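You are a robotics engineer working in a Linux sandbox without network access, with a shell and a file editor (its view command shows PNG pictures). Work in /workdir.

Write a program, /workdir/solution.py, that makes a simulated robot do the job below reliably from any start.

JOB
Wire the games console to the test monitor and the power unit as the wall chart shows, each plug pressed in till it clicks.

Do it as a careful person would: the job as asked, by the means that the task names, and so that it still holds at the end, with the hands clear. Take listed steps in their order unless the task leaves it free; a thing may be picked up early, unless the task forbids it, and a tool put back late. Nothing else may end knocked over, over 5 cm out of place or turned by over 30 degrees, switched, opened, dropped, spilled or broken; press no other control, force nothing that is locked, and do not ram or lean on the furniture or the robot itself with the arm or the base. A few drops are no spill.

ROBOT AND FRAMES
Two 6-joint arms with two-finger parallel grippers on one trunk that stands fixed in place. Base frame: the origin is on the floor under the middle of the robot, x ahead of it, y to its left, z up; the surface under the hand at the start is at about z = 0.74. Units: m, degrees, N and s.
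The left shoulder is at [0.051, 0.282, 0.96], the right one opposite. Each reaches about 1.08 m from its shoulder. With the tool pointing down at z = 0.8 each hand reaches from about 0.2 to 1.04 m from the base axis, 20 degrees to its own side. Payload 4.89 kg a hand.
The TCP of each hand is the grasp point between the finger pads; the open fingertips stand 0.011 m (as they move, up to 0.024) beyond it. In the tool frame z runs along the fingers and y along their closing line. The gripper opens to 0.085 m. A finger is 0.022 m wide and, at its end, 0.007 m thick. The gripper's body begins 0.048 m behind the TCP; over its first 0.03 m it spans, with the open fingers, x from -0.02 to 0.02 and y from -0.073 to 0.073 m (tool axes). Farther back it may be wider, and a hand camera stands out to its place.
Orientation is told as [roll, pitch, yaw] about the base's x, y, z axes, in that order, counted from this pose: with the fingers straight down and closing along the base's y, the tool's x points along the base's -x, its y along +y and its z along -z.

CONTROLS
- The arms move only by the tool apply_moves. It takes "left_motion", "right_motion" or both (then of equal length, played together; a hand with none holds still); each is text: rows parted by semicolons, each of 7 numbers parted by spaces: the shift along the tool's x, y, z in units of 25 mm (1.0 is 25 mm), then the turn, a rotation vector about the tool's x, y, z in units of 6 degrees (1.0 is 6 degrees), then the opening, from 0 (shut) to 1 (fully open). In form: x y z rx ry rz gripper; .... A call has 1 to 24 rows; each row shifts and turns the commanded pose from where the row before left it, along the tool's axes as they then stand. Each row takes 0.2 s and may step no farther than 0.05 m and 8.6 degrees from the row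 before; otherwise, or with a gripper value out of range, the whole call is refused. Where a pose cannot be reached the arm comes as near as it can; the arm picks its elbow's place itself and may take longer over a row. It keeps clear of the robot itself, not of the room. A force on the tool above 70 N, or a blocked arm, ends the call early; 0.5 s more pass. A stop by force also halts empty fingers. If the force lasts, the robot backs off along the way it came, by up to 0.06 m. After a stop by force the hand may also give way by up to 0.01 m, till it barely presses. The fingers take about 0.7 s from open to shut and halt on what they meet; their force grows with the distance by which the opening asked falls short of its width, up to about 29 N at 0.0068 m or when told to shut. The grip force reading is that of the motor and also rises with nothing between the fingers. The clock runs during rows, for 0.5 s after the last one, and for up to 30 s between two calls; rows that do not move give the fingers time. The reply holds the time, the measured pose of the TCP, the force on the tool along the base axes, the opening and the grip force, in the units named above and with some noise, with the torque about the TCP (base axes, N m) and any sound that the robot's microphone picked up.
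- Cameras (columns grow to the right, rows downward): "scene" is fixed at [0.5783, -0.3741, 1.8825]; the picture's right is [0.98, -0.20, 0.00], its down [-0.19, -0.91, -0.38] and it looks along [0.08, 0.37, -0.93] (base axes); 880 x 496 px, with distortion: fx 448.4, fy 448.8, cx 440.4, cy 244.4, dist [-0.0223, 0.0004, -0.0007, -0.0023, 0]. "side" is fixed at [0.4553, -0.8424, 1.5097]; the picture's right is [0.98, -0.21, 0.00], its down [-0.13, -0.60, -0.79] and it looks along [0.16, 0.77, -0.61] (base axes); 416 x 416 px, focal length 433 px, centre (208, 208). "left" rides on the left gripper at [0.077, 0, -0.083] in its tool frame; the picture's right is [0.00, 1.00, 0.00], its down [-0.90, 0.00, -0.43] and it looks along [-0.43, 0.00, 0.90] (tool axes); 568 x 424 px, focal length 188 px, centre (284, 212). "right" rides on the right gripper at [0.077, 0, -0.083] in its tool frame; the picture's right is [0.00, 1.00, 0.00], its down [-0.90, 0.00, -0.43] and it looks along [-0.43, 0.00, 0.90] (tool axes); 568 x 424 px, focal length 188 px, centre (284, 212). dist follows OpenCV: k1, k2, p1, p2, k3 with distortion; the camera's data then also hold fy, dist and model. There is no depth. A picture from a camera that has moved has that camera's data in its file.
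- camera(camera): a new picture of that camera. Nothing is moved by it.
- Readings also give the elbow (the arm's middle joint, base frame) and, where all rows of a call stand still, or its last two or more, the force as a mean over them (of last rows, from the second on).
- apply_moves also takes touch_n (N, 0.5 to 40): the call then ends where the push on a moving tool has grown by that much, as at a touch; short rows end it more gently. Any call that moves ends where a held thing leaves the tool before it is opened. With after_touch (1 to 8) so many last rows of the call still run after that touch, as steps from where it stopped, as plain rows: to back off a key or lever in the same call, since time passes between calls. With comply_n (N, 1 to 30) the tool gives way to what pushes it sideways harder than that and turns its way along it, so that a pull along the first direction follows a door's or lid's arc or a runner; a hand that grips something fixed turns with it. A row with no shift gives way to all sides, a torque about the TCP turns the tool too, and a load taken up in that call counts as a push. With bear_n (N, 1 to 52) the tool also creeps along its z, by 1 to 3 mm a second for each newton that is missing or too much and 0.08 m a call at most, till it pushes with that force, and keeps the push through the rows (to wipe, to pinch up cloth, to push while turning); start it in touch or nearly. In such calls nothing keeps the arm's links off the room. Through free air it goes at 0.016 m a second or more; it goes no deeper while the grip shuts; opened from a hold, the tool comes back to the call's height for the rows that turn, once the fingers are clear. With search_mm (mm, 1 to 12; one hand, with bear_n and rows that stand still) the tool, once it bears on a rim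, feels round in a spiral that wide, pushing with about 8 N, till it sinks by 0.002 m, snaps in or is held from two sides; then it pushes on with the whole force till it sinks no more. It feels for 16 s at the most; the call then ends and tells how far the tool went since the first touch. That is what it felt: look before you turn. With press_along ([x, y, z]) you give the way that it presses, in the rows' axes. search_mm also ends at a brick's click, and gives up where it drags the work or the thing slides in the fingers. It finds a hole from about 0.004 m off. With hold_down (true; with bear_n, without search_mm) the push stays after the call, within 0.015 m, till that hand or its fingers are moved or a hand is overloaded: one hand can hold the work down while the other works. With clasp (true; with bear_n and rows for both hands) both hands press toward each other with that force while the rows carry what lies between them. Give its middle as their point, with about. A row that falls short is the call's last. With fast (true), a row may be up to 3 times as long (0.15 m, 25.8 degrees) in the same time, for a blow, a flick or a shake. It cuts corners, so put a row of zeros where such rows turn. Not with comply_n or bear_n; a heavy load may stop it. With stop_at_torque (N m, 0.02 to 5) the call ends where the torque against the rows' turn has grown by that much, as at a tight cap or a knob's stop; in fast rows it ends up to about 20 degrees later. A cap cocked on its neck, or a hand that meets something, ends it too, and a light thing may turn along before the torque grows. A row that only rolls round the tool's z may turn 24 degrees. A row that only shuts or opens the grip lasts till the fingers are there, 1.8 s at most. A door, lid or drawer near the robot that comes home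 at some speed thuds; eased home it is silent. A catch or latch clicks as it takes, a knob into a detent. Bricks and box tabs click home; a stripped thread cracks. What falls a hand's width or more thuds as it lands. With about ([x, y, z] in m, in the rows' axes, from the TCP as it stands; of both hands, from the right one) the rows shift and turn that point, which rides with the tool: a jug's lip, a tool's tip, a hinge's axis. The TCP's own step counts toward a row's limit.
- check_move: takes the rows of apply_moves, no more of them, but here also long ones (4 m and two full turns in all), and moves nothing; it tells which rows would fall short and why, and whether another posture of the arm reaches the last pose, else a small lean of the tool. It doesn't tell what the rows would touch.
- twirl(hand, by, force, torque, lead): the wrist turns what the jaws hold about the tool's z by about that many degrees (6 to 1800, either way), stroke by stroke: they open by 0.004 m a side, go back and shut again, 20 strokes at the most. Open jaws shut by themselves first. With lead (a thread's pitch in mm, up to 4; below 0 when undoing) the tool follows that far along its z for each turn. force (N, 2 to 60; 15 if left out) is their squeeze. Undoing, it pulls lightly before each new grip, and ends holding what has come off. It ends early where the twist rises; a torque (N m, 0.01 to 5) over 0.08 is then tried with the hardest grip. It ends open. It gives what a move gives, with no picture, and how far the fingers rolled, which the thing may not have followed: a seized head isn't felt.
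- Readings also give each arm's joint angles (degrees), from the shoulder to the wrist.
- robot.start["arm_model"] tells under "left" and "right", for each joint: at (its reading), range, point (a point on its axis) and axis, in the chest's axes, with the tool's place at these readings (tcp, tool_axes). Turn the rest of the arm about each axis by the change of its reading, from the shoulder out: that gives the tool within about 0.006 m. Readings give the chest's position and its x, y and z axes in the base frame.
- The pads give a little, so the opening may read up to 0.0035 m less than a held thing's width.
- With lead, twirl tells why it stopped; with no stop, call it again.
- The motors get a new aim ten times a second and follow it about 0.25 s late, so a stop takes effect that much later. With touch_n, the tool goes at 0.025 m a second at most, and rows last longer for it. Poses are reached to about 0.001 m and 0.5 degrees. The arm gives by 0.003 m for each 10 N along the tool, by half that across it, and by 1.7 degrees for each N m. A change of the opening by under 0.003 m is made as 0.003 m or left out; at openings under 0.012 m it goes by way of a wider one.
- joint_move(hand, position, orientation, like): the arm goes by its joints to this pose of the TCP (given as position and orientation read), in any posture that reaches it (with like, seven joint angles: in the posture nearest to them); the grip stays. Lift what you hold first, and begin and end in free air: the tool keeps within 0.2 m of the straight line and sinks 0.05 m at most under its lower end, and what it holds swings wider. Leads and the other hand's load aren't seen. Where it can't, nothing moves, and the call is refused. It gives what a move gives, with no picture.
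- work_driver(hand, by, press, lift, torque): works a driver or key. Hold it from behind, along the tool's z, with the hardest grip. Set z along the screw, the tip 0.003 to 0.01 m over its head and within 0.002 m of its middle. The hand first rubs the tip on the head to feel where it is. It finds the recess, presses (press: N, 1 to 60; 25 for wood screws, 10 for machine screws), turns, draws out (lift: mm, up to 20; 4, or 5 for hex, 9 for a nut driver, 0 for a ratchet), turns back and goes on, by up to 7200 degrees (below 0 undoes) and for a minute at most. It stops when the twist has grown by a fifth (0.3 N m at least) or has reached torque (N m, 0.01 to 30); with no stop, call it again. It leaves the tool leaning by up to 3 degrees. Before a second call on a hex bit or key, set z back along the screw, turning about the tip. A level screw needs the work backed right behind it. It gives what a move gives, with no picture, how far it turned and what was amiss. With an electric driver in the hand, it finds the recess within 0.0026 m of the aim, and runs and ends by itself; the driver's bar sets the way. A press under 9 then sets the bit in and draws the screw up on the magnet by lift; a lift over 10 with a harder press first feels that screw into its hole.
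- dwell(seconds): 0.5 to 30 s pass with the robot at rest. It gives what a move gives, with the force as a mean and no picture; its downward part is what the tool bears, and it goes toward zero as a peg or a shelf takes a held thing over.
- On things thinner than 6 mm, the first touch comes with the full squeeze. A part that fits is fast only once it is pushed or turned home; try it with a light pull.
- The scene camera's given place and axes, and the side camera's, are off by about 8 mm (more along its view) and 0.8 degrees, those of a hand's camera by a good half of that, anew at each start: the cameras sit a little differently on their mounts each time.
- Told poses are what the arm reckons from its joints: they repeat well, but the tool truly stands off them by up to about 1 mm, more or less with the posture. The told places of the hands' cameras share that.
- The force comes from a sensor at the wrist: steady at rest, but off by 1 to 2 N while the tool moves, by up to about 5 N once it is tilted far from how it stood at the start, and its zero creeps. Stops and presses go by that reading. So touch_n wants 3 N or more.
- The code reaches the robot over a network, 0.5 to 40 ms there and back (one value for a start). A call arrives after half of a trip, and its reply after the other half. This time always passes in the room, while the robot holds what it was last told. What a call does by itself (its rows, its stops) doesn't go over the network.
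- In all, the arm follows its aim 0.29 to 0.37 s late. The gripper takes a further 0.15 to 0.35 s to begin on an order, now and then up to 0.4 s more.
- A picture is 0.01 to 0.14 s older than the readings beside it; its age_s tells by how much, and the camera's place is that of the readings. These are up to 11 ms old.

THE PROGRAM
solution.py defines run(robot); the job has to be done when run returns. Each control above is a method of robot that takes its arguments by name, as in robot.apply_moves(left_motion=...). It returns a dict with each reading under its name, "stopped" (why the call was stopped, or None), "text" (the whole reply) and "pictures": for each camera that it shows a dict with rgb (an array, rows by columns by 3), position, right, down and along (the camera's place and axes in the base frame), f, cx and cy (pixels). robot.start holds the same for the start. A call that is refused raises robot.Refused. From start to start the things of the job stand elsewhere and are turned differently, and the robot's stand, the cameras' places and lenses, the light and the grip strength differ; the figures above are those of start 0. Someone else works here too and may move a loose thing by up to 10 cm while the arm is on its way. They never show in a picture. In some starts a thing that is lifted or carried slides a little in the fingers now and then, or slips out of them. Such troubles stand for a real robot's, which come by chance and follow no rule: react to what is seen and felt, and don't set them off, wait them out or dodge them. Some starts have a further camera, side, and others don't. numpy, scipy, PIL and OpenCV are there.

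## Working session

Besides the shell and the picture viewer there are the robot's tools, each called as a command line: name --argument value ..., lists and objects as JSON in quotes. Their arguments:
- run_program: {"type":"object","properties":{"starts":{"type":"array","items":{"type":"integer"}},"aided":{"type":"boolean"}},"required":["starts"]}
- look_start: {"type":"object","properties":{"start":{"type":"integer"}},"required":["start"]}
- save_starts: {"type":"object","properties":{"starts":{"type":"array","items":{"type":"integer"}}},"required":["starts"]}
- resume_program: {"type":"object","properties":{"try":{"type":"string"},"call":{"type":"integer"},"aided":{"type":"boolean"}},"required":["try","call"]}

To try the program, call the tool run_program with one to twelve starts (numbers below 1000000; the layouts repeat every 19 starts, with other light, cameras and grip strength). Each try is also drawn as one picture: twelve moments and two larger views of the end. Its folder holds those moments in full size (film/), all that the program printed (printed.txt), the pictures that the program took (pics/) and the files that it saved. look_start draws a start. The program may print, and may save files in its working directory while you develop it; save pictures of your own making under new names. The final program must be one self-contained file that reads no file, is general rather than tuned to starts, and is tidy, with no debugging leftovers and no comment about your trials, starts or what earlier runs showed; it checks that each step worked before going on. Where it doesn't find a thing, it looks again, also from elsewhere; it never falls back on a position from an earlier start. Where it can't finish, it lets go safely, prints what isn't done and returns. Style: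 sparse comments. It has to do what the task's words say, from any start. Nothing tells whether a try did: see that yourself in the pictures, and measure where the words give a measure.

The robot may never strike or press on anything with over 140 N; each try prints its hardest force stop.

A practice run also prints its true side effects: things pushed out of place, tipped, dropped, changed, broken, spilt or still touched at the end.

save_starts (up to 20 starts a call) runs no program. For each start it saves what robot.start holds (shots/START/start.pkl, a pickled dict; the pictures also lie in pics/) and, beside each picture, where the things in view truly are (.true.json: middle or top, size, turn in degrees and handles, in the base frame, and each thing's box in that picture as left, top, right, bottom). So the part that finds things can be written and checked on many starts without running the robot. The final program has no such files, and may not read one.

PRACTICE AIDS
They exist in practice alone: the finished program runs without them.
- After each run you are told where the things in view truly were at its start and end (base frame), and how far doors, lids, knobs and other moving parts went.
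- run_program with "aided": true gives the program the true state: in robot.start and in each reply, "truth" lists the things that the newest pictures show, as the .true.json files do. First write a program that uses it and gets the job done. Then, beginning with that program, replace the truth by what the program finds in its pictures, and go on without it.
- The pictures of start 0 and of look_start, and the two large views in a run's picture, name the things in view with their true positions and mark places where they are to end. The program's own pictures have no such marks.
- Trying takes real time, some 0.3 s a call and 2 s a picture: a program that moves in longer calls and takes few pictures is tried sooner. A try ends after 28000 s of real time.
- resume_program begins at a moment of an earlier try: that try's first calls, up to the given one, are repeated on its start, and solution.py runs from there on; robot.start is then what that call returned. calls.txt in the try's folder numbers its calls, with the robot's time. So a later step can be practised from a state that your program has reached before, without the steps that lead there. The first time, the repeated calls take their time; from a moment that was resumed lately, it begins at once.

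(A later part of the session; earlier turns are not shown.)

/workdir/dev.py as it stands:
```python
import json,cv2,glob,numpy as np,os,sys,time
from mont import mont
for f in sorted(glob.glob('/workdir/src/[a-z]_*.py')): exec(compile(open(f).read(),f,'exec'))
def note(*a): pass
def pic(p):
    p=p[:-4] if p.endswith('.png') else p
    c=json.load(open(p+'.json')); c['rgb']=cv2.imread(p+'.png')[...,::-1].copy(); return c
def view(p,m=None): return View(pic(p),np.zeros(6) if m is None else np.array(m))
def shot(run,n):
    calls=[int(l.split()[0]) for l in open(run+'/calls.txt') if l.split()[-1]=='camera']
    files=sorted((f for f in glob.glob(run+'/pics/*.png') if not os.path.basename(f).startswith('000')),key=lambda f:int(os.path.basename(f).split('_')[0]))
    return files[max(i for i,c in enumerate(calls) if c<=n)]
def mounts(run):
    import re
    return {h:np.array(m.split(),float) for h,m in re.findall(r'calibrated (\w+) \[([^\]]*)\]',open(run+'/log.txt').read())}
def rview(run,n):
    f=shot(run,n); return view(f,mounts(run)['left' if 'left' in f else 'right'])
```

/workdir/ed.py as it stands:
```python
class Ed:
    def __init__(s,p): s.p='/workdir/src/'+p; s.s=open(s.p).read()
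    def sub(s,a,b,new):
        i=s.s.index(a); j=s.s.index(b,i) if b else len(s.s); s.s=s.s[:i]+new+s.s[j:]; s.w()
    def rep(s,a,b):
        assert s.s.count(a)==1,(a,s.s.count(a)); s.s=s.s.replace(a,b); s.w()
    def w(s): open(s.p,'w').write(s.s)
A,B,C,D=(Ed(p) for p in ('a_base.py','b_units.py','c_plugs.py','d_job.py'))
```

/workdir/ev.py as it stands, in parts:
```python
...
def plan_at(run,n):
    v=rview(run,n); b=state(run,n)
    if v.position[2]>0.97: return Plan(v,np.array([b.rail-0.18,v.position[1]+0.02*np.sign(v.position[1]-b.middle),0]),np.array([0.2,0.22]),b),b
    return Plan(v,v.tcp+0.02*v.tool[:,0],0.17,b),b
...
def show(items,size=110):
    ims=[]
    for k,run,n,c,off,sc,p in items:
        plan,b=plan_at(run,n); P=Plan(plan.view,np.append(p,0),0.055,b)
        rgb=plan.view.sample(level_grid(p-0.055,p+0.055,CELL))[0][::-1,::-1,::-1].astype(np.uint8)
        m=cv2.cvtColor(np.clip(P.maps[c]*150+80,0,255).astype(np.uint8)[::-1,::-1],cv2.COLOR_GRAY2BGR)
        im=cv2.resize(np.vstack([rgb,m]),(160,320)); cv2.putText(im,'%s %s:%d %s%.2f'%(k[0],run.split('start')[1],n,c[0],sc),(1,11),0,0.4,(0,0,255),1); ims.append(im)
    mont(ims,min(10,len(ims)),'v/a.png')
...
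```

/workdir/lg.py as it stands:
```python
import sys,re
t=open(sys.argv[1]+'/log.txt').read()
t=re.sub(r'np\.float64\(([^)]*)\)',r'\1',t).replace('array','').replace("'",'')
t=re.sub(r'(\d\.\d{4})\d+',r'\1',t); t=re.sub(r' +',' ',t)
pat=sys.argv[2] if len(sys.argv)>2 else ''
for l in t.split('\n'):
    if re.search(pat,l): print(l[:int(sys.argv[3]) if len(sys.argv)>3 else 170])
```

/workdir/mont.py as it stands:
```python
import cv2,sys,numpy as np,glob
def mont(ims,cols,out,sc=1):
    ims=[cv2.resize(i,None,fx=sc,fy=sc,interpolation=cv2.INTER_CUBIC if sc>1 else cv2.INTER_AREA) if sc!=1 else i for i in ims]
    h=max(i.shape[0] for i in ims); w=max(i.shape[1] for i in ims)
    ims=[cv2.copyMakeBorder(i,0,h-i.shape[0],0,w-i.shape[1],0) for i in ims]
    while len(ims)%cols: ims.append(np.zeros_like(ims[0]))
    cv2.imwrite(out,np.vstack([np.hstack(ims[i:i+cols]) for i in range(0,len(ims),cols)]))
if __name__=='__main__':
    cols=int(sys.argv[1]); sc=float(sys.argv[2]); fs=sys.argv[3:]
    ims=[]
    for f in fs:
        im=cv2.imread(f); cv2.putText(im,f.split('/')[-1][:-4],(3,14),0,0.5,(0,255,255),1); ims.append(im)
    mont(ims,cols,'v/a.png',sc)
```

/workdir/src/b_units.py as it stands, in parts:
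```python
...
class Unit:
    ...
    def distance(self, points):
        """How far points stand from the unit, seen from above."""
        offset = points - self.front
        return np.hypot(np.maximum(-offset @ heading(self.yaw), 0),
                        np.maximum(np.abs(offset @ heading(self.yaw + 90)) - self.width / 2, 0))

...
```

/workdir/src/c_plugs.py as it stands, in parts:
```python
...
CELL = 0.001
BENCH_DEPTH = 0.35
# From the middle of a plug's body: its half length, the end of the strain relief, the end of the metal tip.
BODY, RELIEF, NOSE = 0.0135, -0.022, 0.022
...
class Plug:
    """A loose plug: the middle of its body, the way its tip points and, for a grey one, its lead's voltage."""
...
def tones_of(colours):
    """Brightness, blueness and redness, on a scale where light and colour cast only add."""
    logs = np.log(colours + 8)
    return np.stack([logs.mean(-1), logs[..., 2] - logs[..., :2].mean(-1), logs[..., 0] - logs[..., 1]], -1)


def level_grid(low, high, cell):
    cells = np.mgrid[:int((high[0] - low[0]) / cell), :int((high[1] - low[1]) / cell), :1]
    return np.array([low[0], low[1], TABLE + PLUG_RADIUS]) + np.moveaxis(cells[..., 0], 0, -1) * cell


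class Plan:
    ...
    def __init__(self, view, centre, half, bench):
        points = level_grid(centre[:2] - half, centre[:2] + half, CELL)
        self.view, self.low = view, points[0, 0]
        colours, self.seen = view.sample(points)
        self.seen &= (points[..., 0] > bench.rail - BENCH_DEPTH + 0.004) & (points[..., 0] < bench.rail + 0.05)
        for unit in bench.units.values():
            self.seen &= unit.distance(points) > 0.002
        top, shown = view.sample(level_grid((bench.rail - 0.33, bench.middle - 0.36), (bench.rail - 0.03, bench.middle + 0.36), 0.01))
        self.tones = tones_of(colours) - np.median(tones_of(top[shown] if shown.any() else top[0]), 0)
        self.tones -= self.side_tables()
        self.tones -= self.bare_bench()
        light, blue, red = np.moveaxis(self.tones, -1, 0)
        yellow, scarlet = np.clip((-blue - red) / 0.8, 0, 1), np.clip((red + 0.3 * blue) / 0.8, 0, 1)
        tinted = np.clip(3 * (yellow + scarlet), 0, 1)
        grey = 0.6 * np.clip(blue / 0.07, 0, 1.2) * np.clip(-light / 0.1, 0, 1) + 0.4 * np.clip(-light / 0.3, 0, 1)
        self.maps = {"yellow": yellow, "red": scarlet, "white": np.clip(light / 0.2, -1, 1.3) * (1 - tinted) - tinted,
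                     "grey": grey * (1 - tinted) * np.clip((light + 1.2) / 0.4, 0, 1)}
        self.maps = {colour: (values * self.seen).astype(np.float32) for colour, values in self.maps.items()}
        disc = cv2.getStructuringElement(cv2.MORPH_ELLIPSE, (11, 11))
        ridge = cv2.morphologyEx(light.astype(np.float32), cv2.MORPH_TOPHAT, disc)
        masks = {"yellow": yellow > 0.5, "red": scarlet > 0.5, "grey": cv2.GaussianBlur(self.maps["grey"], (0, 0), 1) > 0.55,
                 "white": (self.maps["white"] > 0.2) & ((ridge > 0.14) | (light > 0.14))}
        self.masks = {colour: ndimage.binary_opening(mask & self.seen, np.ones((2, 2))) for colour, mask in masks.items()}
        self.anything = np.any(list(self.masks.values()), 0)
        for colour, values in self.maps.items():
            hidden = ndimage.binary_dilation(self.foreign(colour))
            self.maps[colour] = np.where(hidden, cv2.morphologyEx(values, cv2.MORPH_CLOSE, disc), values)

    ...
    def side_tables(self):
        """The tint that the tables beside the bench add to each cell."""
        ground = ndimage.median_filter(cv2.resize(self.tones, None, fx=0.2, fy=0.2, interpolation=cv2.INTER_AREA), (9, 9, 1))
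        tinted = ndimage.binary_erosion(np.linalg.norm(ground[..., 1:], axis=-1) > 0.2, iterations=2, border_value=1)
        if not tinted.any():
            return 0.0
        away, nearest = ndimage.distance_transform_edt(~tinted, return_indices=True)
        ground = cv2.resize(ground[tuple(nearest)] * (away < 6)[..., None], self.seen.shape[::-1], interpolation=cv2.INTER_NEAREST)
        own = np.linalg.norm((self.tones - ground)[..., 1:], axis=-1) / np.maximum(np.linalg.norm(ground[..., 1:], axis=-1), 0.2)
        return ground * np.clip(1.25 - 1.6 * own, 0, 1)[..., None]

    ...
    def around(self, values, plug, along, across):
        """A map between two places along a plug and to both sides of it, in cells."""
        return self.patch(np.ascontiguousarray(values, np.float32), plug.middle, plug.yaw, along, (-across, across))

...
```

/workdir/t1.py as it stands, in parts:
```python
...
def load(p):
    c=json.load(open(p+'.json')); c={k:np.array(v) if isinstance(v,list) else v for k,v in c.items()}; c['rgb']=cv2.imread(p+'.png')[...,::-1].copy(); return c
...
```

View /workdir/v/a.png

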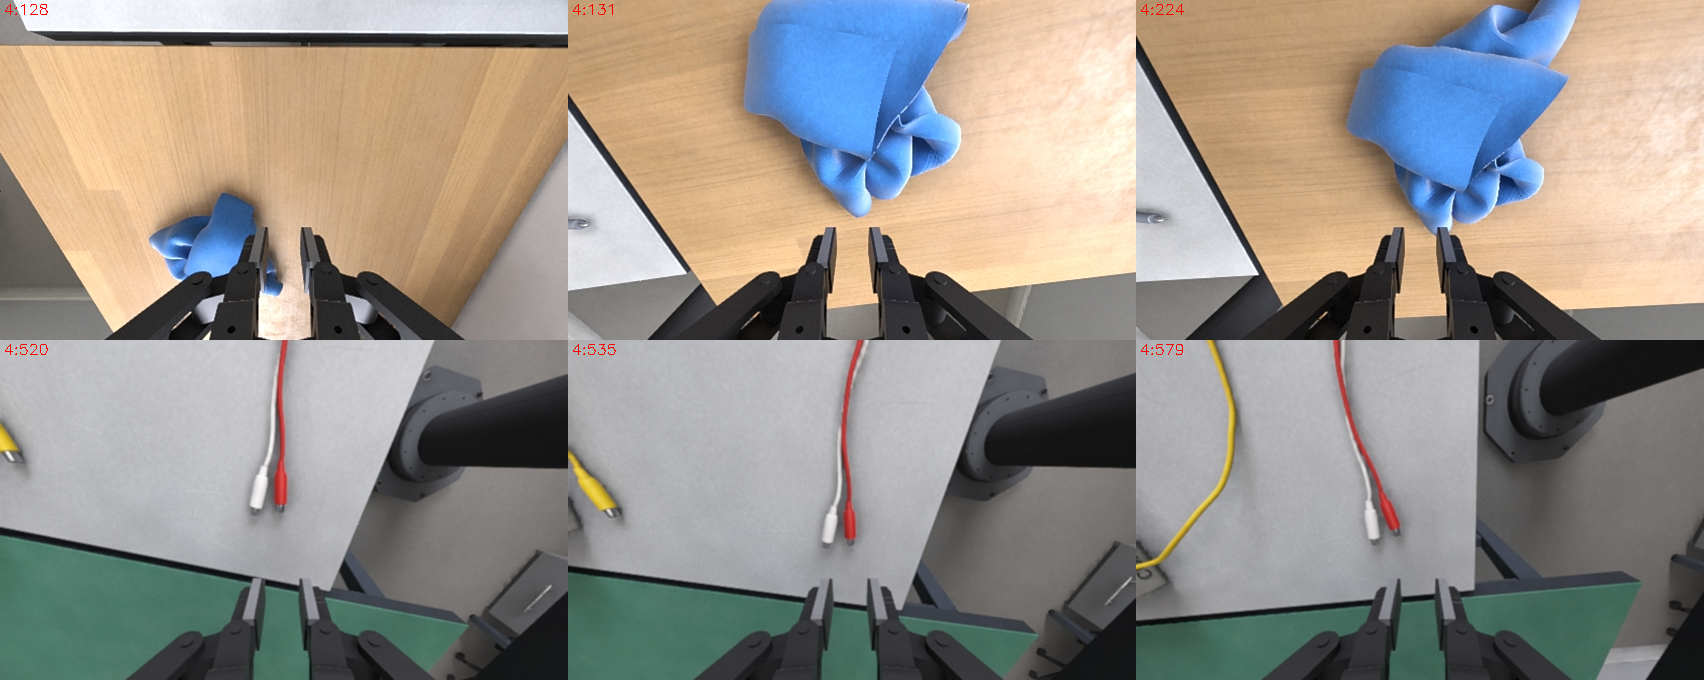

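```bash
cd /workdir && python3 lg.py runs/024_start7 '==|pinch|carry|laying|pulling|held|snap|blocked|touch|pressed|harder|rocked|searched|thumb|withdr|LOST|review' 140 | awk '/console L/{f=1} f' | head -70; python3 presses.py 024 2>/dev/null | tail -40
```

```text
[572 1032s] == console L left -0.0 by left
[587 1055s] pinched roll 0 touch 0.0000 width 0.0115 table 0.7398
[595 1072s] held drop 0.0195 [-21.6658 0. 21.7574] 10.0
[600 1078s] laying down white [0.7104 0.1831 0.746 ] 0.0298
[606 1091s] == console L left -0.0 by left
[618 1109s] pinched roll 0 touch 0.0001 width 0.0115 table 0.7399
[626 1126s] held drop 0.0195 [-19.8458 0. 21.9805] 11.0
[631 1133s] laying down white [0.7103 0.1837 0.746 ] 0.0298
[637 1146s] == console L left -0.0 by left
[647 1161s] blocked at 0.0073
[650 1165s] == console L left -0.0 by left
[653 1167s] pulling out white at [0.6488 0.191 0.746 ] [0, 0, 4.0000] cost 12.0 of 60 buried True
[659 1183s] == console L left -0.0 by left
[673 1202s] blocked at 0.0080
[676 1206s] == console L left -0.0 by left
[679 1208s] pulling out white at [0.633 0.1985 0.746 ] [0, 0, 2.0000] cost 7.9941 of 63 buried True
[685 1223s] == console L left -0.0 by left
[703 1247s] pinched roll 0 touch 0.0038 width 0.0115 table 0.7399
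[711 1265s] held drop 0.0221 [-26.7366 0. 22.5537] 2.0
[716 1277s] touch [4.4 0. 0.3]
[717 1278s] pressed travel [0.3 0.1 0.2] False [-17.1 0.6 3.1]
[718 1281s] harder travel [0.4 0.3 0. ] False [-26.4 1. 4. ]
[724 1291s] rocked travel [ 1.4 0.4 -2. ] False [ 0. -0.8 -0.5]
[728 1311s] searched travel [ 2.7 1.4 -6. ] False 
[729 1313s] harder travel [ 3.2 1.4 -7.1] False [-27.1 2.7 -4.8]
[735 1324s] rocked travel [ 3.3 1.2 -7.5] False [ 0.9 -0.5 -0.7]
[736 1326s] harder travel [ 3.6 1.1 -7.8] False [-24.6 1.6 -6.2]
[742 1336s] rocked travel [ 6. 1.4 -8.2] False [ 1.1 -0.8 -0.8]
[751 1350s] withdrawn
[752 1351s] LOST
[782 1380s] review console []
[786 1388s] review monitor []
[789 1392s] review power unit []
[831 1453s] review console []
[835 1462s] review monitor []
[838 1466s] review power unit []
[880 1529s] review console []
[884 1538s] review monitor []
[887 1542s] review power unit []
11 169 M VIDEO d19.5 e(2.1,0.9) p2/0 t0.0 p(2.6,0.7,-0.4) h(7.6,0.5,-0.3)!
11 211 C 9 V d19.5 e(-0.1,-1.6) p0/0 t-0.3 p(2.9,0.7,0.7) h(8.5,0.8,0.6)!
11 245 P 9 V d19.5 e(1.1,1.3) p0/0 t1.6 p(6.7,0.3,0.1)!
11 275 M 12 V d21.2 e(-0.2,-2.0) p0/0 t-3.2 p(0.9,0.1,0.4) h(9.5,1.1,0.5)!
11 307 P 12 V d19.5 e(1.1,1.3) p0/0 t1.2 p(4.5,1.1,-0.2) h(8.5,1.1,-0.6)!
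11 350 C R d19.5 e(0.6,-0.8) p3/0 t-0.1 p(1.9,0.6,0.1) h(7.0,0.6,0.5)!
11 382 C L d19.5 e(-1.4,-1.8) p-2/0 t1.5 p(0.8,0.3,0.4) h(3.5,0.3,0.4) r(8.5,0.3,-0.8)!
11 418 C VIDEO d19.5 e(0.9,-0.3) p3/0 t-0.6 p(1.1,1.0,0.0) h(5.1,1.0,-0.4) r(8.7,0.8,0.6)!
13 134 M VIDEO d19.5 e(2.4,0.1) p2/0 t-0.3 p(0.7,0.0,0.7) s(7.2,-0.7,1.3)!
13 169 M L d19.5 e(0.2,0.2) p0/0 t0.4 p(3.8,1.1,0.1) h(8.1,1.4,-0.3)!
13 201 M R d22.5 e(1.0,0.3) p1/-1 t-0.3 p(2.0,1.3,-0.1) h(7.7,1.3,0.2)!
13 246 C 9 V d22.1 e(0.7,-0.6) p-4/-3 t-0.6 p(2.5,-0.2,0.2) h(8.1,0.0,0.2)!
13 278 P 9 V d19.5 e(1.8,0.2) p1/0 t-0.8 p(3.1,1.1,0.4) h(8.5,1.3,0.4)!
13 312 M 12 V d22.2 e(0.7,-0.8) p-3/-3 t-3.1 p(1.1,0.1,1.0) h(9.2,0.4,1.4)!
13 382 P 12 V d19.5 e(1.4,0.6) p-1/0 t-0.1 p(3.2,1.1,0.8) h(8.5,1.0,0.6)!
13 440 C R d19.5 e(0.2,-0.2) p1/0 t-0.2 p(0.7,-0.2,0.4) s(2.5,-1.2,0.3) h(7.6,-1.5,1.0)!
13 474 C L d19.5 e(0.1,-1.5) p-1/0 t-0.7 p(2.6,0.0,1.0) h(2.9,0.0,1.3) r(9.4,-0.1,0.4)!
13 506 C VIDEO d22.0 e(0.1,-1.1) p2/0 t-0.9 p(1.1,0.0,1.2) h(7.7,0.3,1.1)!
15 136 M VIDEO d22.2 e(1.6,1.3) p2/0 t1.2 p(3.6,0.6,0.2) h(6.9,0.9,0.6)!
15 166 M L d19.5 e(0.5,0.1) p-1/0 t1.4 p(1.2,0.9,0.8) h(7.4,0.7,0.6)!
15 195 M R d19.5 e(0.4,1.2) p0/0 t1.3 p(1.4,0.8,-0.1) h(7.6,1.0,-0.1)!
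15 235 C 9 V d19.5 e(2.8,1.8) p7/-1 t-4.3 p(3.5,-0.3,-3.2) h(5.7,-0.6,-2.7) r(11.1,-0.6,-0.3)!
15 269 P 9 V d19.5 e(0.9,0.2) p-1/0 t1.0 p(3.0,0.5,0.8) h(8.9,0.6,0.0)!
15 299 M 12 V d19.5 e(0.6,0.4) p-1/0 t1.3 p(4.8,0.6,0.3) h(8.1,0.8,-0.2)!
15 334 P 12 V d19.5 e(1.5,0.5) p0/0 t0.6 p(3.4,1.0,0.1) h(8.6,1.0,-0.6)!
15 377 C L d20.3 e(3.7,2.3) p10/0
15 428 C L d19.5 e(1.4,-5.7) p-4/2 t-2.0 p(0.5,-0.3,0.1) s(9.0,-7.4,0.3)!
15 459 C R d19.5 e(-0.4,0.1) p0/0 t1.5 p(2.6,-0.1,0.4) h(7.0,-0.5,0.0)!
15 488 C VIDEO d19.5 e(4.5,1.4) p9/0
15 519 C VIDEO d19.5 e(0.3,2.1) p3/0 t-0.4 p(0.2,0.0,0.2) s(8.3,0.6,-1.0)!
17 147 M VIDEO d19.5 e(0.7,1.4) p2/0 t1.3 p(2.7,0.2,-0.4) h(7.6,-0.1,-0.3)!
17 178 M L d19.5 e(0.6,1.0) p1/0 t1.6 p(1.6,-0.2,-0.9) h(7.6,-0.1,-0.8)!
17 208 M R d19.5 e(0.2,3.3) p0/-3 t1.5 p(0.2,-0.1,0.3) s(4.2,-0.8,-3.0) h(5.5,-0.5,-2.7) r(8.9,-0.6,-1.7)!
17 277 C 9 V d22.1 e(0.9,-1.6) p-3/-3 t-1.6 p(1.2,-0.3,0.8) h(1.6,-0.6,1.2) r(10.1,-0.9,2.2)!
17 311 P 9 V d19.5 e(1.1,1.1) p0/0 t1.7 p(3.3,-0.8,-0.7) h(8.2,-0.7,-0.6)!
17 343 M 12 V d19.5 e(-0.1,0.3) p1/1 t-0.9 p(3.0,1.8,-0.7) h(9.0,1.4,-0.8)!
17 380 P 12 V d19.5 e(0.6,0.7) p0/0 t2.7 p(5.5,-0.1,0.6)!
17 410 C R d19.5 e(-0.3,0.2) p0/0 t0.4 p(0.2,-0.1,0.2) s(4.7,-0.3,-1.1) h(8.9,-0.5,-1.2)!
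17 444 C L d19.5 e(-0.1,-1.9) p-1/0 t0.8 p(1.3,-0.7,1.0) h(1.6,-0.8,1.2) r(8.5,-0.6,-0.3)!
17 476 C VIDEO d19.5 e(5.1,2.2) p7/-1 t-4.2 p(0.5,0.0,-0.5) s(2.9,1.8,-2.7) h(3.3,1.9,-2.4) r(8.7,1.9,0.0)!
```

```bash
cd /workdir && cat ev.py dev.py; python3 lg.py runs/024_start4 'found' 250 | head -12
```

```text
from dev import *
import re,pickle
from multiprocessing import Pool
class B: pass
def state(run,n):
    log=open(run+'/log.txt').read(); b=B(); b.units={}
    for k,name,v,yaw in re.findall(r'\[(\d+) \S+ located (.*?) \[([^\]]*)\] (\S+)',log):
        if int(k)<=n: b.units[name]=Unit(name,np.array(v.split(),float),float(yaw))
    b.rail=max(u.front[0] for u in b.units.values()); b.middle=(b.units['console'].front[1]+0.13+b.units['power unit'].front[1]-0.075)/2
    return b
def plan_at(run,n):
    v=rview(run,n); b=state(run,n)
    if v.position[2]>0.97: return Plan(v,np.array([b.rail-0.18,v.position[1]+0.02*np.sign(v.position[1]-b.middle),0]),np.array([0.2,0.22]),b),b
    return Plan(v,v.tcp+0.02*v.tool[:,0],0.17,b),b
def one(a):
    run,n=a; plan,b=plan_at(run,n)
    try: t=[x for x in json.load(open(run+'/truth_%03d.json'%n)) if 'plug' in x['name']]
    except Exception: return []
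    out=[]
    for c in COLOURS:
        f=plan.plugs(c,0.68 if c=='grey' else 0.58); T=[x for x in t if x['name'].startswith(c)]
        for x in T:
            p=np.array(x['centre']); off=abs(p[1]-b.middle+0.013)>0.4
            g=[q for q in f if np.linalg.norm((q.middle-p)[:2])<0.012]
            if p[2]>0.76:
                q0=plan.view.on_level(plan.view.project(p),0.746); f=[q for q in f if np.linalg.norm(q.middle-q0)>0.02]; continue
            if g: out.append(('tp',run,n,c,off,round(g[0].score,2),p[:2])); f.remove(g[0])
            elif plan.around(plan.seen|True,Plug(c,p,0,0),(-30,30),30).mean()>0.99 and plan.view.sample(p[None,None]+np.array([[(0.02,0,0),(-0.02,0,0),(0,0.02,0),(0,-0.02,0)]]))[1].all(): out.append(('miss',run,n,c,off,0,p[:2]))
        out+=[('fp',run,n,c,None,round(q.score,2),q.middle[:2].round(3)) for q in f]
    return out
def show(items,size=110):
    ims=[]
    for k,run,n,c,off,sc,p in items:
        plan,b=plan_at(run,n); P=Plan(plan.view,np.append(p,0),0.055,b)
        rgb=plan.view.sample(level_grid(p-0.055,p+0.055,CELL))[0][::-1,::-1,::-1].astype(np.uint8)
        m=cv2.cvtColor(np.clip(P.maps[c]*150+80,0,255).astype(np.uint8)[::-1,::-1],cv2.COLOR_GRAY2BGR)
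        im=cv2.resize(np.vstack([rgb,m]),(160,320)); cv2.putText(im,'%s %s:%d %s%.2f'%(k[0],run.split('start')[1],n,c[0],sc),(1,11),0,0.4,(0,0,255),1); ims.append(im)
    mont(ims,min(10,len(ims)),'v/a.png')
if __name__=='__main__':
    jobs=[(run,int(n)) for r in sys.argv[1:] for run in sorted(glob.glob('runs/'+r+'*')) for n in re.findall(r'\[(\d+) \S+ found',open(run+'/log.txt').read())]
    cv2.setNumThreads(1)
    res=sum(Pool(os.cpu_count()).map(one,jobs),[]); pickle.dump(res,open('v/ev.pkl','wb'))
    print(len(jobs),'pictures')
    for c in COLOURS:
        k=lambda *a:sum(r[0]==a[0] and r[3]==c and (len(a)<2 or r[4]==a[1]) for r in res)
        print(c,'on: tp',k('tp',False),'miss',k('miss',False),'| off: tp',k('tp',True),'miss',k('miss',True),'| fp',k('fp'))
import json,cv2,glob,numpy as np,os,sys,time
from mont import mont
for f in sorted(glob.glob('/workdir/src/[a-z]_*.py')): exec(compile(open(f).read(),f,'exec'))
def note(*a): pass
def pic(p):
    p=p[:-4] if p.endswith('.png') else p
    c=json.load(open(p+'.json')); c['rgb']=cv2.imread(p+'.png')[...,::-1].copy(); return c
def view(p,m=None): return View(pic(p),np.zeros(6) if m is None else np.array(m))
def shot(run,n):
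    calls=[int(l.split()[0]) for l in open(run+'/calls.txt') if l.split()[-1]=='camera']
    files=sorted((f for f in glob.glob(run+'/pics/*.png') if not os.path.basename(f).startswith('000')),key=lambda f:int(os.path.basename(f).split('_')[0]))
    return files[max(i for i,c in enumerate(calls) if c<=n)]
def mounts(run):
    import re
    return {h:np.array(m.split(),float) for h,m in re.findall(r'calibrated (\w+) \[([^\]]*)\]',open(run+'/log.txt').read())}
def rview(run,n):
    f=shot(run,n); return view(f,mounts(run)['left' if 'left' in f else 'right'])
[95 137s] found [(y, ([0.776, 0.197]), 86, 0.94), (g, ([0.649, 0.182]), 74, 0.91), (g, ([0.644, 0.105]), 76, 0.84)]
[98 141s] found [(y, ([0.774, 0.194]), 86, 0.94), (w, ([0.552, 0.234]), 90, 0.89), (r, ([0.521, 0.272]), 88, 0.95), (g, ([0.647, 0.18 ]), 72, 0.86), (g, ([0.642, 0.103]), 76, 0.79)]
[102 150s] found [(y, ([ 0.777, -0.317]), -90, 0.94), (r, ([ 0.518, -0.245]), -94, 0.94), (g, ([ 0.515, -0.309]), -102, 0.88), (g, ([ 0.529, -0.207]), 88, 0.7)]
[105 154s] found [(y, ([ 0.775, -0.316]), -90, 0.93), (g, ([ 0.548, -0.401]), -98, 0.89), (g, ([ 0.515, -0.31 ]), -100, 0.87)]
[108 157s] found []
[111 160s] found []
[114 164s] found []
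[118 172s] found []
[121 175s] found [(w, ([0.552, 0.233]), 90, 0.89)]
[124 178s] found []
[128 185s] found [(w, ([ 0.541, -0.729]), 170, 0.66), (w, ([ 0.505, -0.74 ]), 112, 0.65)]
[131 191s] found []Exception ignored on flushing sys.stdout:
BrokenPipeError: [Errno 32] Broken pipe
```

```bash
cd /workdir && time python3 ev.py 024; cat > t30.py <<'E'
from ev import *
res=pickle.load(open('v/ev.pkl','rb'))
import random; random.seed(1)
m=[r for r in res if r[0]=='miss' and r[3]=='white']; random.shuffle(m); print(len(m))
show(m[:30])
E
python3 t30.py
```

```text
661 pictures
yellow on: tp 130 miss 0 | off: tp 35 miss 0 | fp 4
white on: tp 151 miss 20 | off: tp 14 miss 4 | fp 25
red on: tp 138 miss 3 | off: tp 0 miss 0 | fp 0
grey on: tp 367 miss 27 | off: tp 9 miss 5 | fp 49
24
real	8m57.457s
user	17m18.191s
sys	0m3.411s
```

View /workdir/v/a.png

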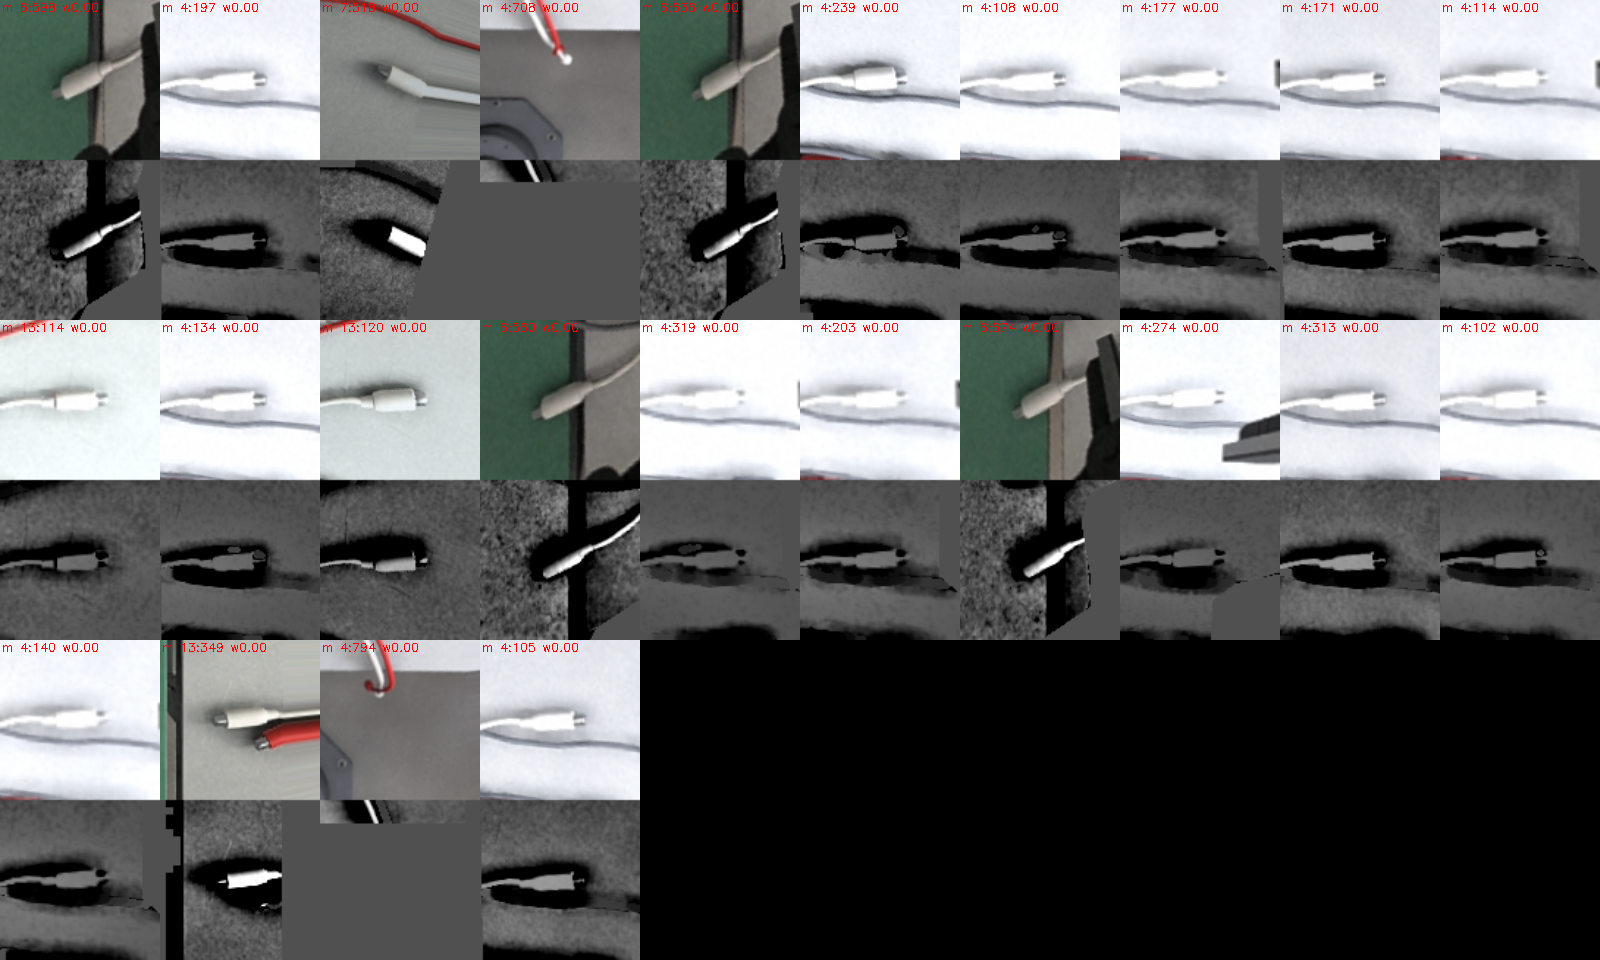

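```bash
cd /workdir && cp v/ev.pkl v/ev0.pkl && cat > t30.py <<'E'
from ev import *
res=pickle.load(open('v/ev.pkl','rb'))
import random; random.seed(1)
m=[r for r in res if r[0]==sys.argv[1] and r[3]==sys.argv[2]]; random.shuffle(m); print(len(m))
show(m[:30])
E
python3 t30.py miss grey; cp v/a.png v/b.png; python3 t30.py fp grey
```

```text
32
49
```

View /workdir/v/b.png

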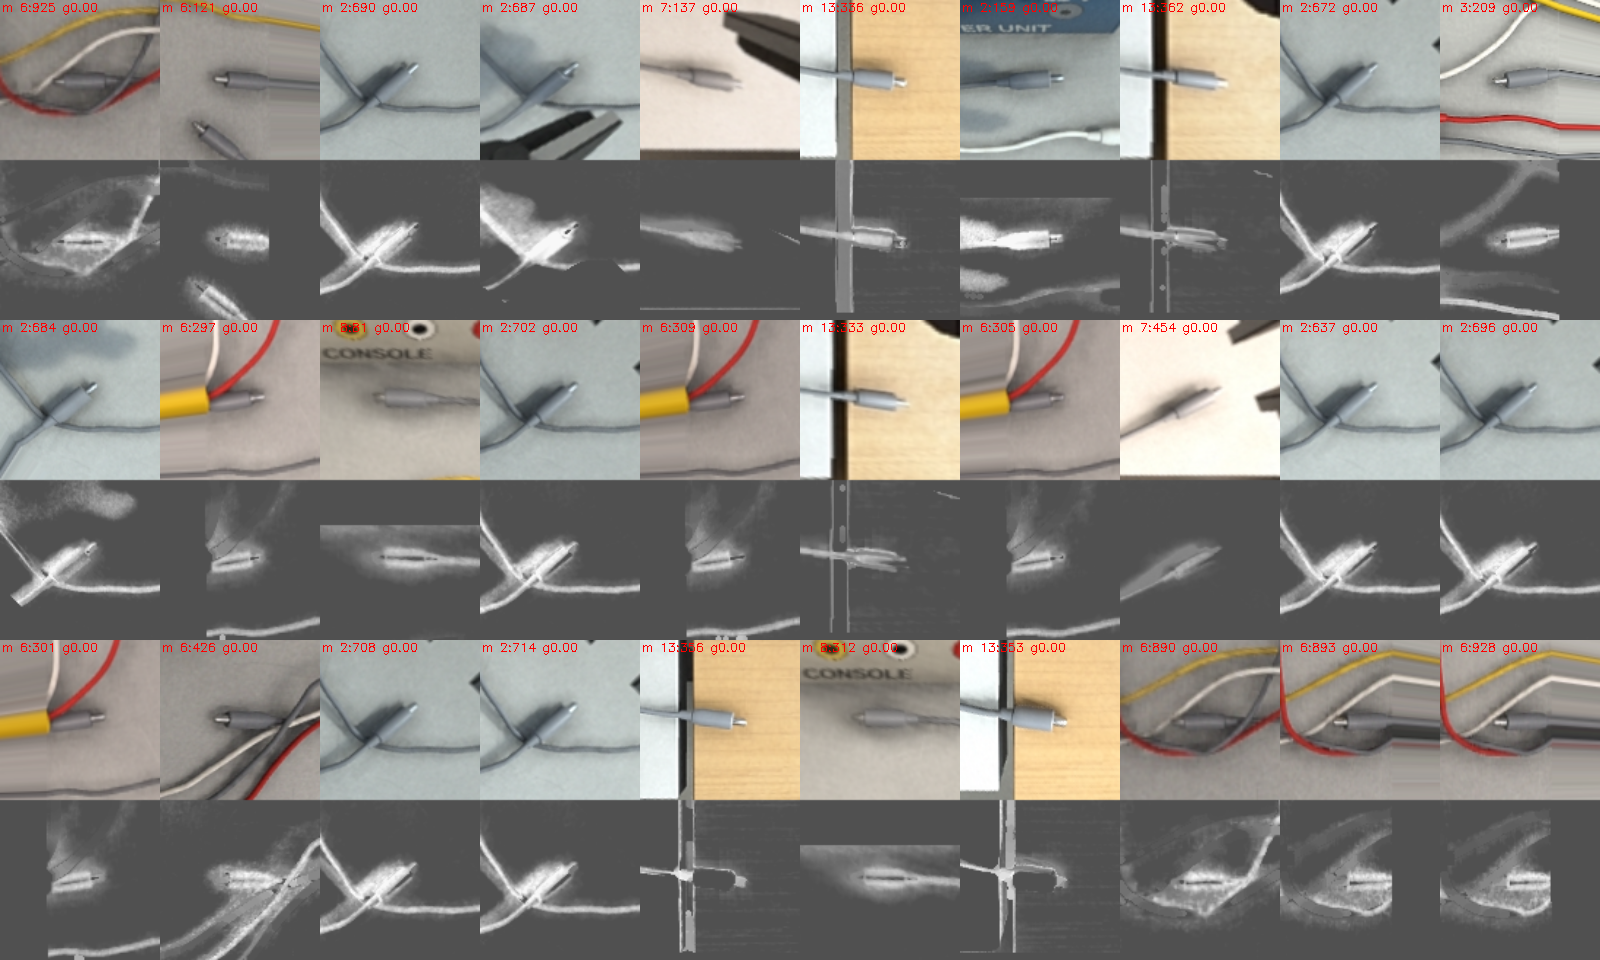

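View /workdir/v/a.png

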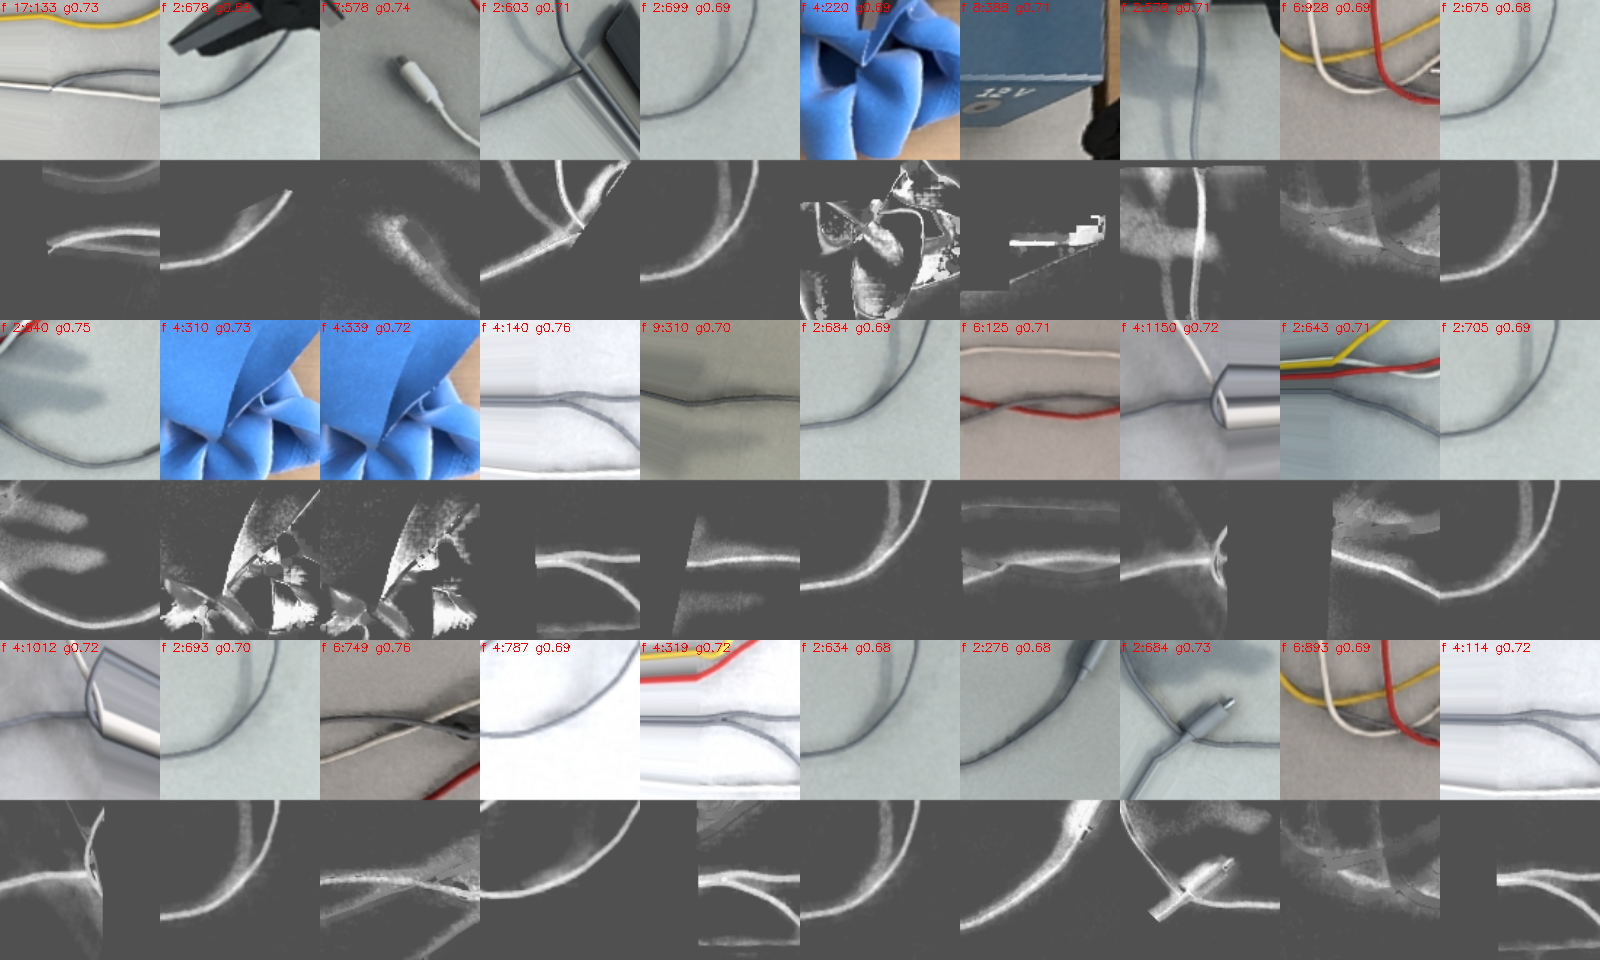

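```bash
cd /workdir && python3 -c "
import json
t=json.load(open('runs/024_start4/truth_095.json'))
for x in t: print(x)
" | cut -c1-330; ls runs/020_start0/truth* | wc -l; ls runs/015*/truth* | wc -l; ls runs/014*/truth* | wc -l; python3 -c "import sklearn" ; free -g; cat hp.py | head -30
```

```text
{'name': 'yellow phono lead', 'centre': [0.775, -0.062, 0.743], 'corners': [[0.773, 0.174, 0.746], [0.776, -0.298, 0.746], [0.776, -0.298, 0.746], [0.773, 0.174, 0.746]], 'top_z': 0.746}
{'name': 'yellow phono plug', 'centre': [0.773, 0.198, 0.746], 'size': [0.012, 0.012, 0.035], 'yaw': -180.0, 'tilt': 90, 'foot_top_z': [0.74, 0.752]}
{'name': 'yellow phono plug', 'centre': [0.776, -0.322, 0.746], 'size': [0.012, 0.012, 0.035], 'yaw': -180.0, 'tilt': 90, 'foot_top_z': [0.74, 0.752]}
{'name': 'white phono lead', 'centre': [0.556, -0.025, 0.744], 'corners': [[0.554, 0.211, 0.746], [0.578, -0.261, 0.747], [0.578, -0.261, 0.747], [0.554, 0.211, 0.746]], 'top_z': 0.747}
{'name': 'white phono plug', 'centre': [0.553, 0.236, 0.746], 'size': [0.012, 0.012, 0.035], 'yaw': -179.0, 'tilt': 90, 'foot_top_z': [0.74, 0.752]}
{'name': 'white phono plug', 'centre': [0.579, -0.285, 0.746], 'size': [0.012, 0.012, 0.035], 'yaw': -177.0, 'tilt': 89, 'foot_top_z': [0.74, 0.752]}
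{'name': 'red phono lead', 'centre': [0.518, 0.012, 0.743], 'corners': [[0.521, 0.248, 0.746], [0.518, -0.224, 0.746], [0.518, -0.224, 0.746], [0.521, 0.248, 0.746]], 'top_z': 0.746}
{'name': 'red phono plug', 'centre': [0.521, 0.273, 0.746], 'size': [0.012, 0.012, 0.035], 'yaw': 180.0, 'tilt': 90, 'foot_top_z': [0.74, 0.752]}
{'name': 'red phono plug', 'centre': [0.518, -0.248, 0.746], 'size': [0.012, 0.012, 0.035], 'yaw': 178.0, 'tilt': 90, 'foot_top_z': [0.74, 0.752]}
{'name': 'grey supply lead', 'centre': [0.581, -0.066, 0.743], 'corners': [[0.519, -0.289, 0.746], [0.519, -0.289, 0.746], [0.642, 0.159, 0.746], [0.642, 0.159, 0.746]], 'top_z': 0.746}
{'name': 'grey supply plug', 'centre': [0.648, 0.183, 0.746], 'size': [0.012, 0.012, 0.036], 'yaw': 165.0, 'tilt': 90, 'foot_top_z': [0.74, 0.752]}
{'name': 'grey supply plug', 'centre': [0.513, -0.314, 0.746], 'size': [0.012, 0.012, 0.036], 'yaw': 167.0, 'tilt': 90, 'foot_top_z': [0.74, 0.752]}
{'name': 'grey supply lead', 'centre': [0.594, -0.149, 0.743], 'corners': [[0.55, -0.38, 0.746], [0.55, -0.38, 0.746], [0.639, 0.083, 0.746], [0.639, 0.083, 0.746]], 'top_z': 0.746}
{'name': 'grey supply plug', 'centre': [0.643, 0.108, 0.746], 'size': [0.012, 0.012, 0.036], 'yaw': 169.0, 'tilt': 90, 'foot_top_z': [0.74, 0.752]}
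{'name': 'grey supply plug', 'centre': [0.546, -0.405, 0.746], 'size': [0.012, 0.012, 0.036], 'yaw': 170.0, 'tilt': 90, 'foot_top_z': [0.74, 0.752]}
{'name': 'duster', 'centre': [0.61, -0.745, 0.762], 'corners': [[0.497, -0.725, 0.741], [0.567, -0.826, 0.746], [0.701, -0.81, 0.757], [0.62, -0.648, 0.746]], 'top_z': 0.795, 'own_corners': [[0.583, -0.799, 0.741], [0.497, -0.725, 0.741], [0.63, -0.771, 0.792], [0.699, -0.816, 0.743]], 'lies_open': 0.2}
86
252
57
               total        used        free      shared  buff/cache   available
Mem:               3           0           3           0           0           3
Swap:              0           0           0
from dev import *
import re,pickle
def cases(tag):
    out=[]
    for run in sorted(glob.glob('runs/'+tag+'*')):
        log=open(run+'/log.txt').read().split('\n')
        cams=[int(l.split()[0]) for l in open(run+'/calls.txt') if l.split()[-1]=='camera']
        for i,l in enumerate(log):
            m=re.match(r'\[(\d+) \S+ held drop (\S+) \[(.*)\] (\S+)',l)
            if not m: continue
            n=int(m[1]); v=rview(run,n)
            try: t=[x for x in json.load(open(run+'/truth_%03d.json'%n)) if 'plug' in x['name']]
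            except Exception: continue
            if not t: continue
            x=min(t,key=lambda x:np.linalg.norm(x['centre']-v.tcp)); c=(x['centre']-v.tcp)@v.tool*1000
            if np.linalg.norm(c)>35: continue
            th=np.radians(90-x['tilt']); tip=c+18*np.array([-np.cos(th),0,np.sin(th)])
            out.append(dict(run=run,n=n,n0=cams[cams.index(n)-1],colour=x['name'].split()[0],drop=float(m[2]),est=np.array(m[3].split(),float),p=float(m[4]),tip=tip,tp=90-x['tilt']))
    return out
if __name__=='__main__':
    cs=cases('024')+cases('020'); pickle.dump(cs,open('v/held.pkl','wb'))
    e=np.array([(c['est'][0]-c['tip'][0],c['est'][2]-c['tip'][2],c['p']-c['tp'],c['tip'][0],c['tip'][2]-c['drop']*1000,c['tp']) for c in cs])
    print(len(e),'mean',e.mean(0).round(1),'sd',e.std(0).round(1))
    for c,r in zip(cs,e):
        if abs(r[2])>4 or abs(c['tp'])>4 or abs(r[0])>4: print(c['run'][5:],c['n'],c['colour'],'drop %.1f'%(c['drop']*1000),'true x%.0f z%.1f p%d'%(c['tip'][0],c['tip'][2],c['tp']),'est x%.0f z%.1f p%d'%(c['est'][0],c['est'][2],c['p']))Traceback (most recent call last):
  File "<string>", line 1, in <module>
    import sklearn
ModuleNotFoundError: No module named 'sklearn'
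```

```bash
cd /workdir && df -h . | tail -1 && cat > p1.py <<'E'
from ed import *
C.rep('''BENCH_DEPTH = 0.35
''','''BENCH_DEPTH, BENCH_REACH = 0.35, 0.55
''')
C.rep('''        for unit in bench.units.values():
            self.seen &= unit.distance(points) > 0.002
''','''        self.seen &= np.abs(points[..., 1] - bench.middle) < BENCH_REACH
        for unit in bench.units.values():
            self.seen &= unit.distance(points) > 0.002
''')
C.rep('''        light, blue, red = np.moveaxis(self.tones, -1, 0)
''','''        light, blue, red = np.moveaxis(self.tones, -1, 0)
        # On an overexposed bench a white lead shows only between its own shadows.
        glare = np.clip((tones_of(colours)[..., 0] - light - np.log(220)) / 0.1, 0, 1.5)
        white = (light + glare * ridges(light, 17)) / 0.2
''')
C.rep('''np.clip(light / 0.2, -1, 1.3) * (1 - tinted) - tinted,''','''np.clip(white, -1, 1.3) * (1 - tinted) - tinted,''')
C.rep('''        disc = cv2.getStructuringElement(cv2.MORPH_ELLIPSE, (11, 11))
        ridge = cv2.morphologyEx(light.astype(np.float32), cv2.MORPH_TOPHAT, disc)
''','')
C.rep('((ridge > 0.14) | (light > 0.14))','((ridges(light, 11) > 0.14) | (light > 0.14))')
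C.rep('cv2.MORPH_CLOSE, disc)','cv2.MORPH_CLOSE, disc(11))')
C.rep('''def level_grid(''','''def disc(size):
    return cv2.getStructuringElement(cv2.MORPH_ELLIPSE, (size, size))


def ridges(light, width):
    return cv2.morphologyEx(light.astype(np.float32), cv2.MORPH_TOPHAT, disc(width))


def level_grid(''')
C.rep('''        tinted = ndimage.binary_erosion(np.linalg.norm(ground[..., 1:], axis=-1) > 0.2, iterations=2, border_value=1)
''','''        tinted = (np.linalg.norm(ground[..., 1:], axis=-1) > 0.2) & (ground[..., 1] < 0.2)
        tinted = ndimage.binary_erosion(tinted, iterations=2, border_value=1)
''')
E
python3 p1.py && cat > t31.py <<'E'
from ev import *
res=pickle.load(open('v/ev0.pkl','rb'))
want={('4',197),('4',319),('4',274),('13',114),('13',120),('4',239),('13',356),('13',353),('13',336),('13',333),('7',137),('7',454),('6',588),('6',574)}
m=[r for r in res if r[0]=='miss' and (r[1].split('start')[1],r[2]) in want]
show(m)
run,n=[(r[1],r[2]) for r in m if r[2]==356][0]; p=[r[6] for r in m if r[2]==356][0]
plan,b=plan_at(run,n); pl=Plug('grey',np.append(p,0.746),-90,0)
print([plan.around(plan.tones[...,k],pl,(-10,10),3).mean() for k in range(3)],plan.around(plan.seen,pl,(-10,10),3).mean(),{c:plan.around(v,pl,(-10,10),3).mean() for c,v in plan.masks.items()})
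E
python3 t31.py
```

```text
/dev/vda        252G  2.8G   79G   4% /
[np.float32(0.321765), np.float32(0.088384755), np.float32(-0.020090677)] 1.0 {'yellow': np.float32(0.0), 'red': np.float32(0.0), 'grey': np.float32(0.0), 'white': np.float32(0.98804873)}
```

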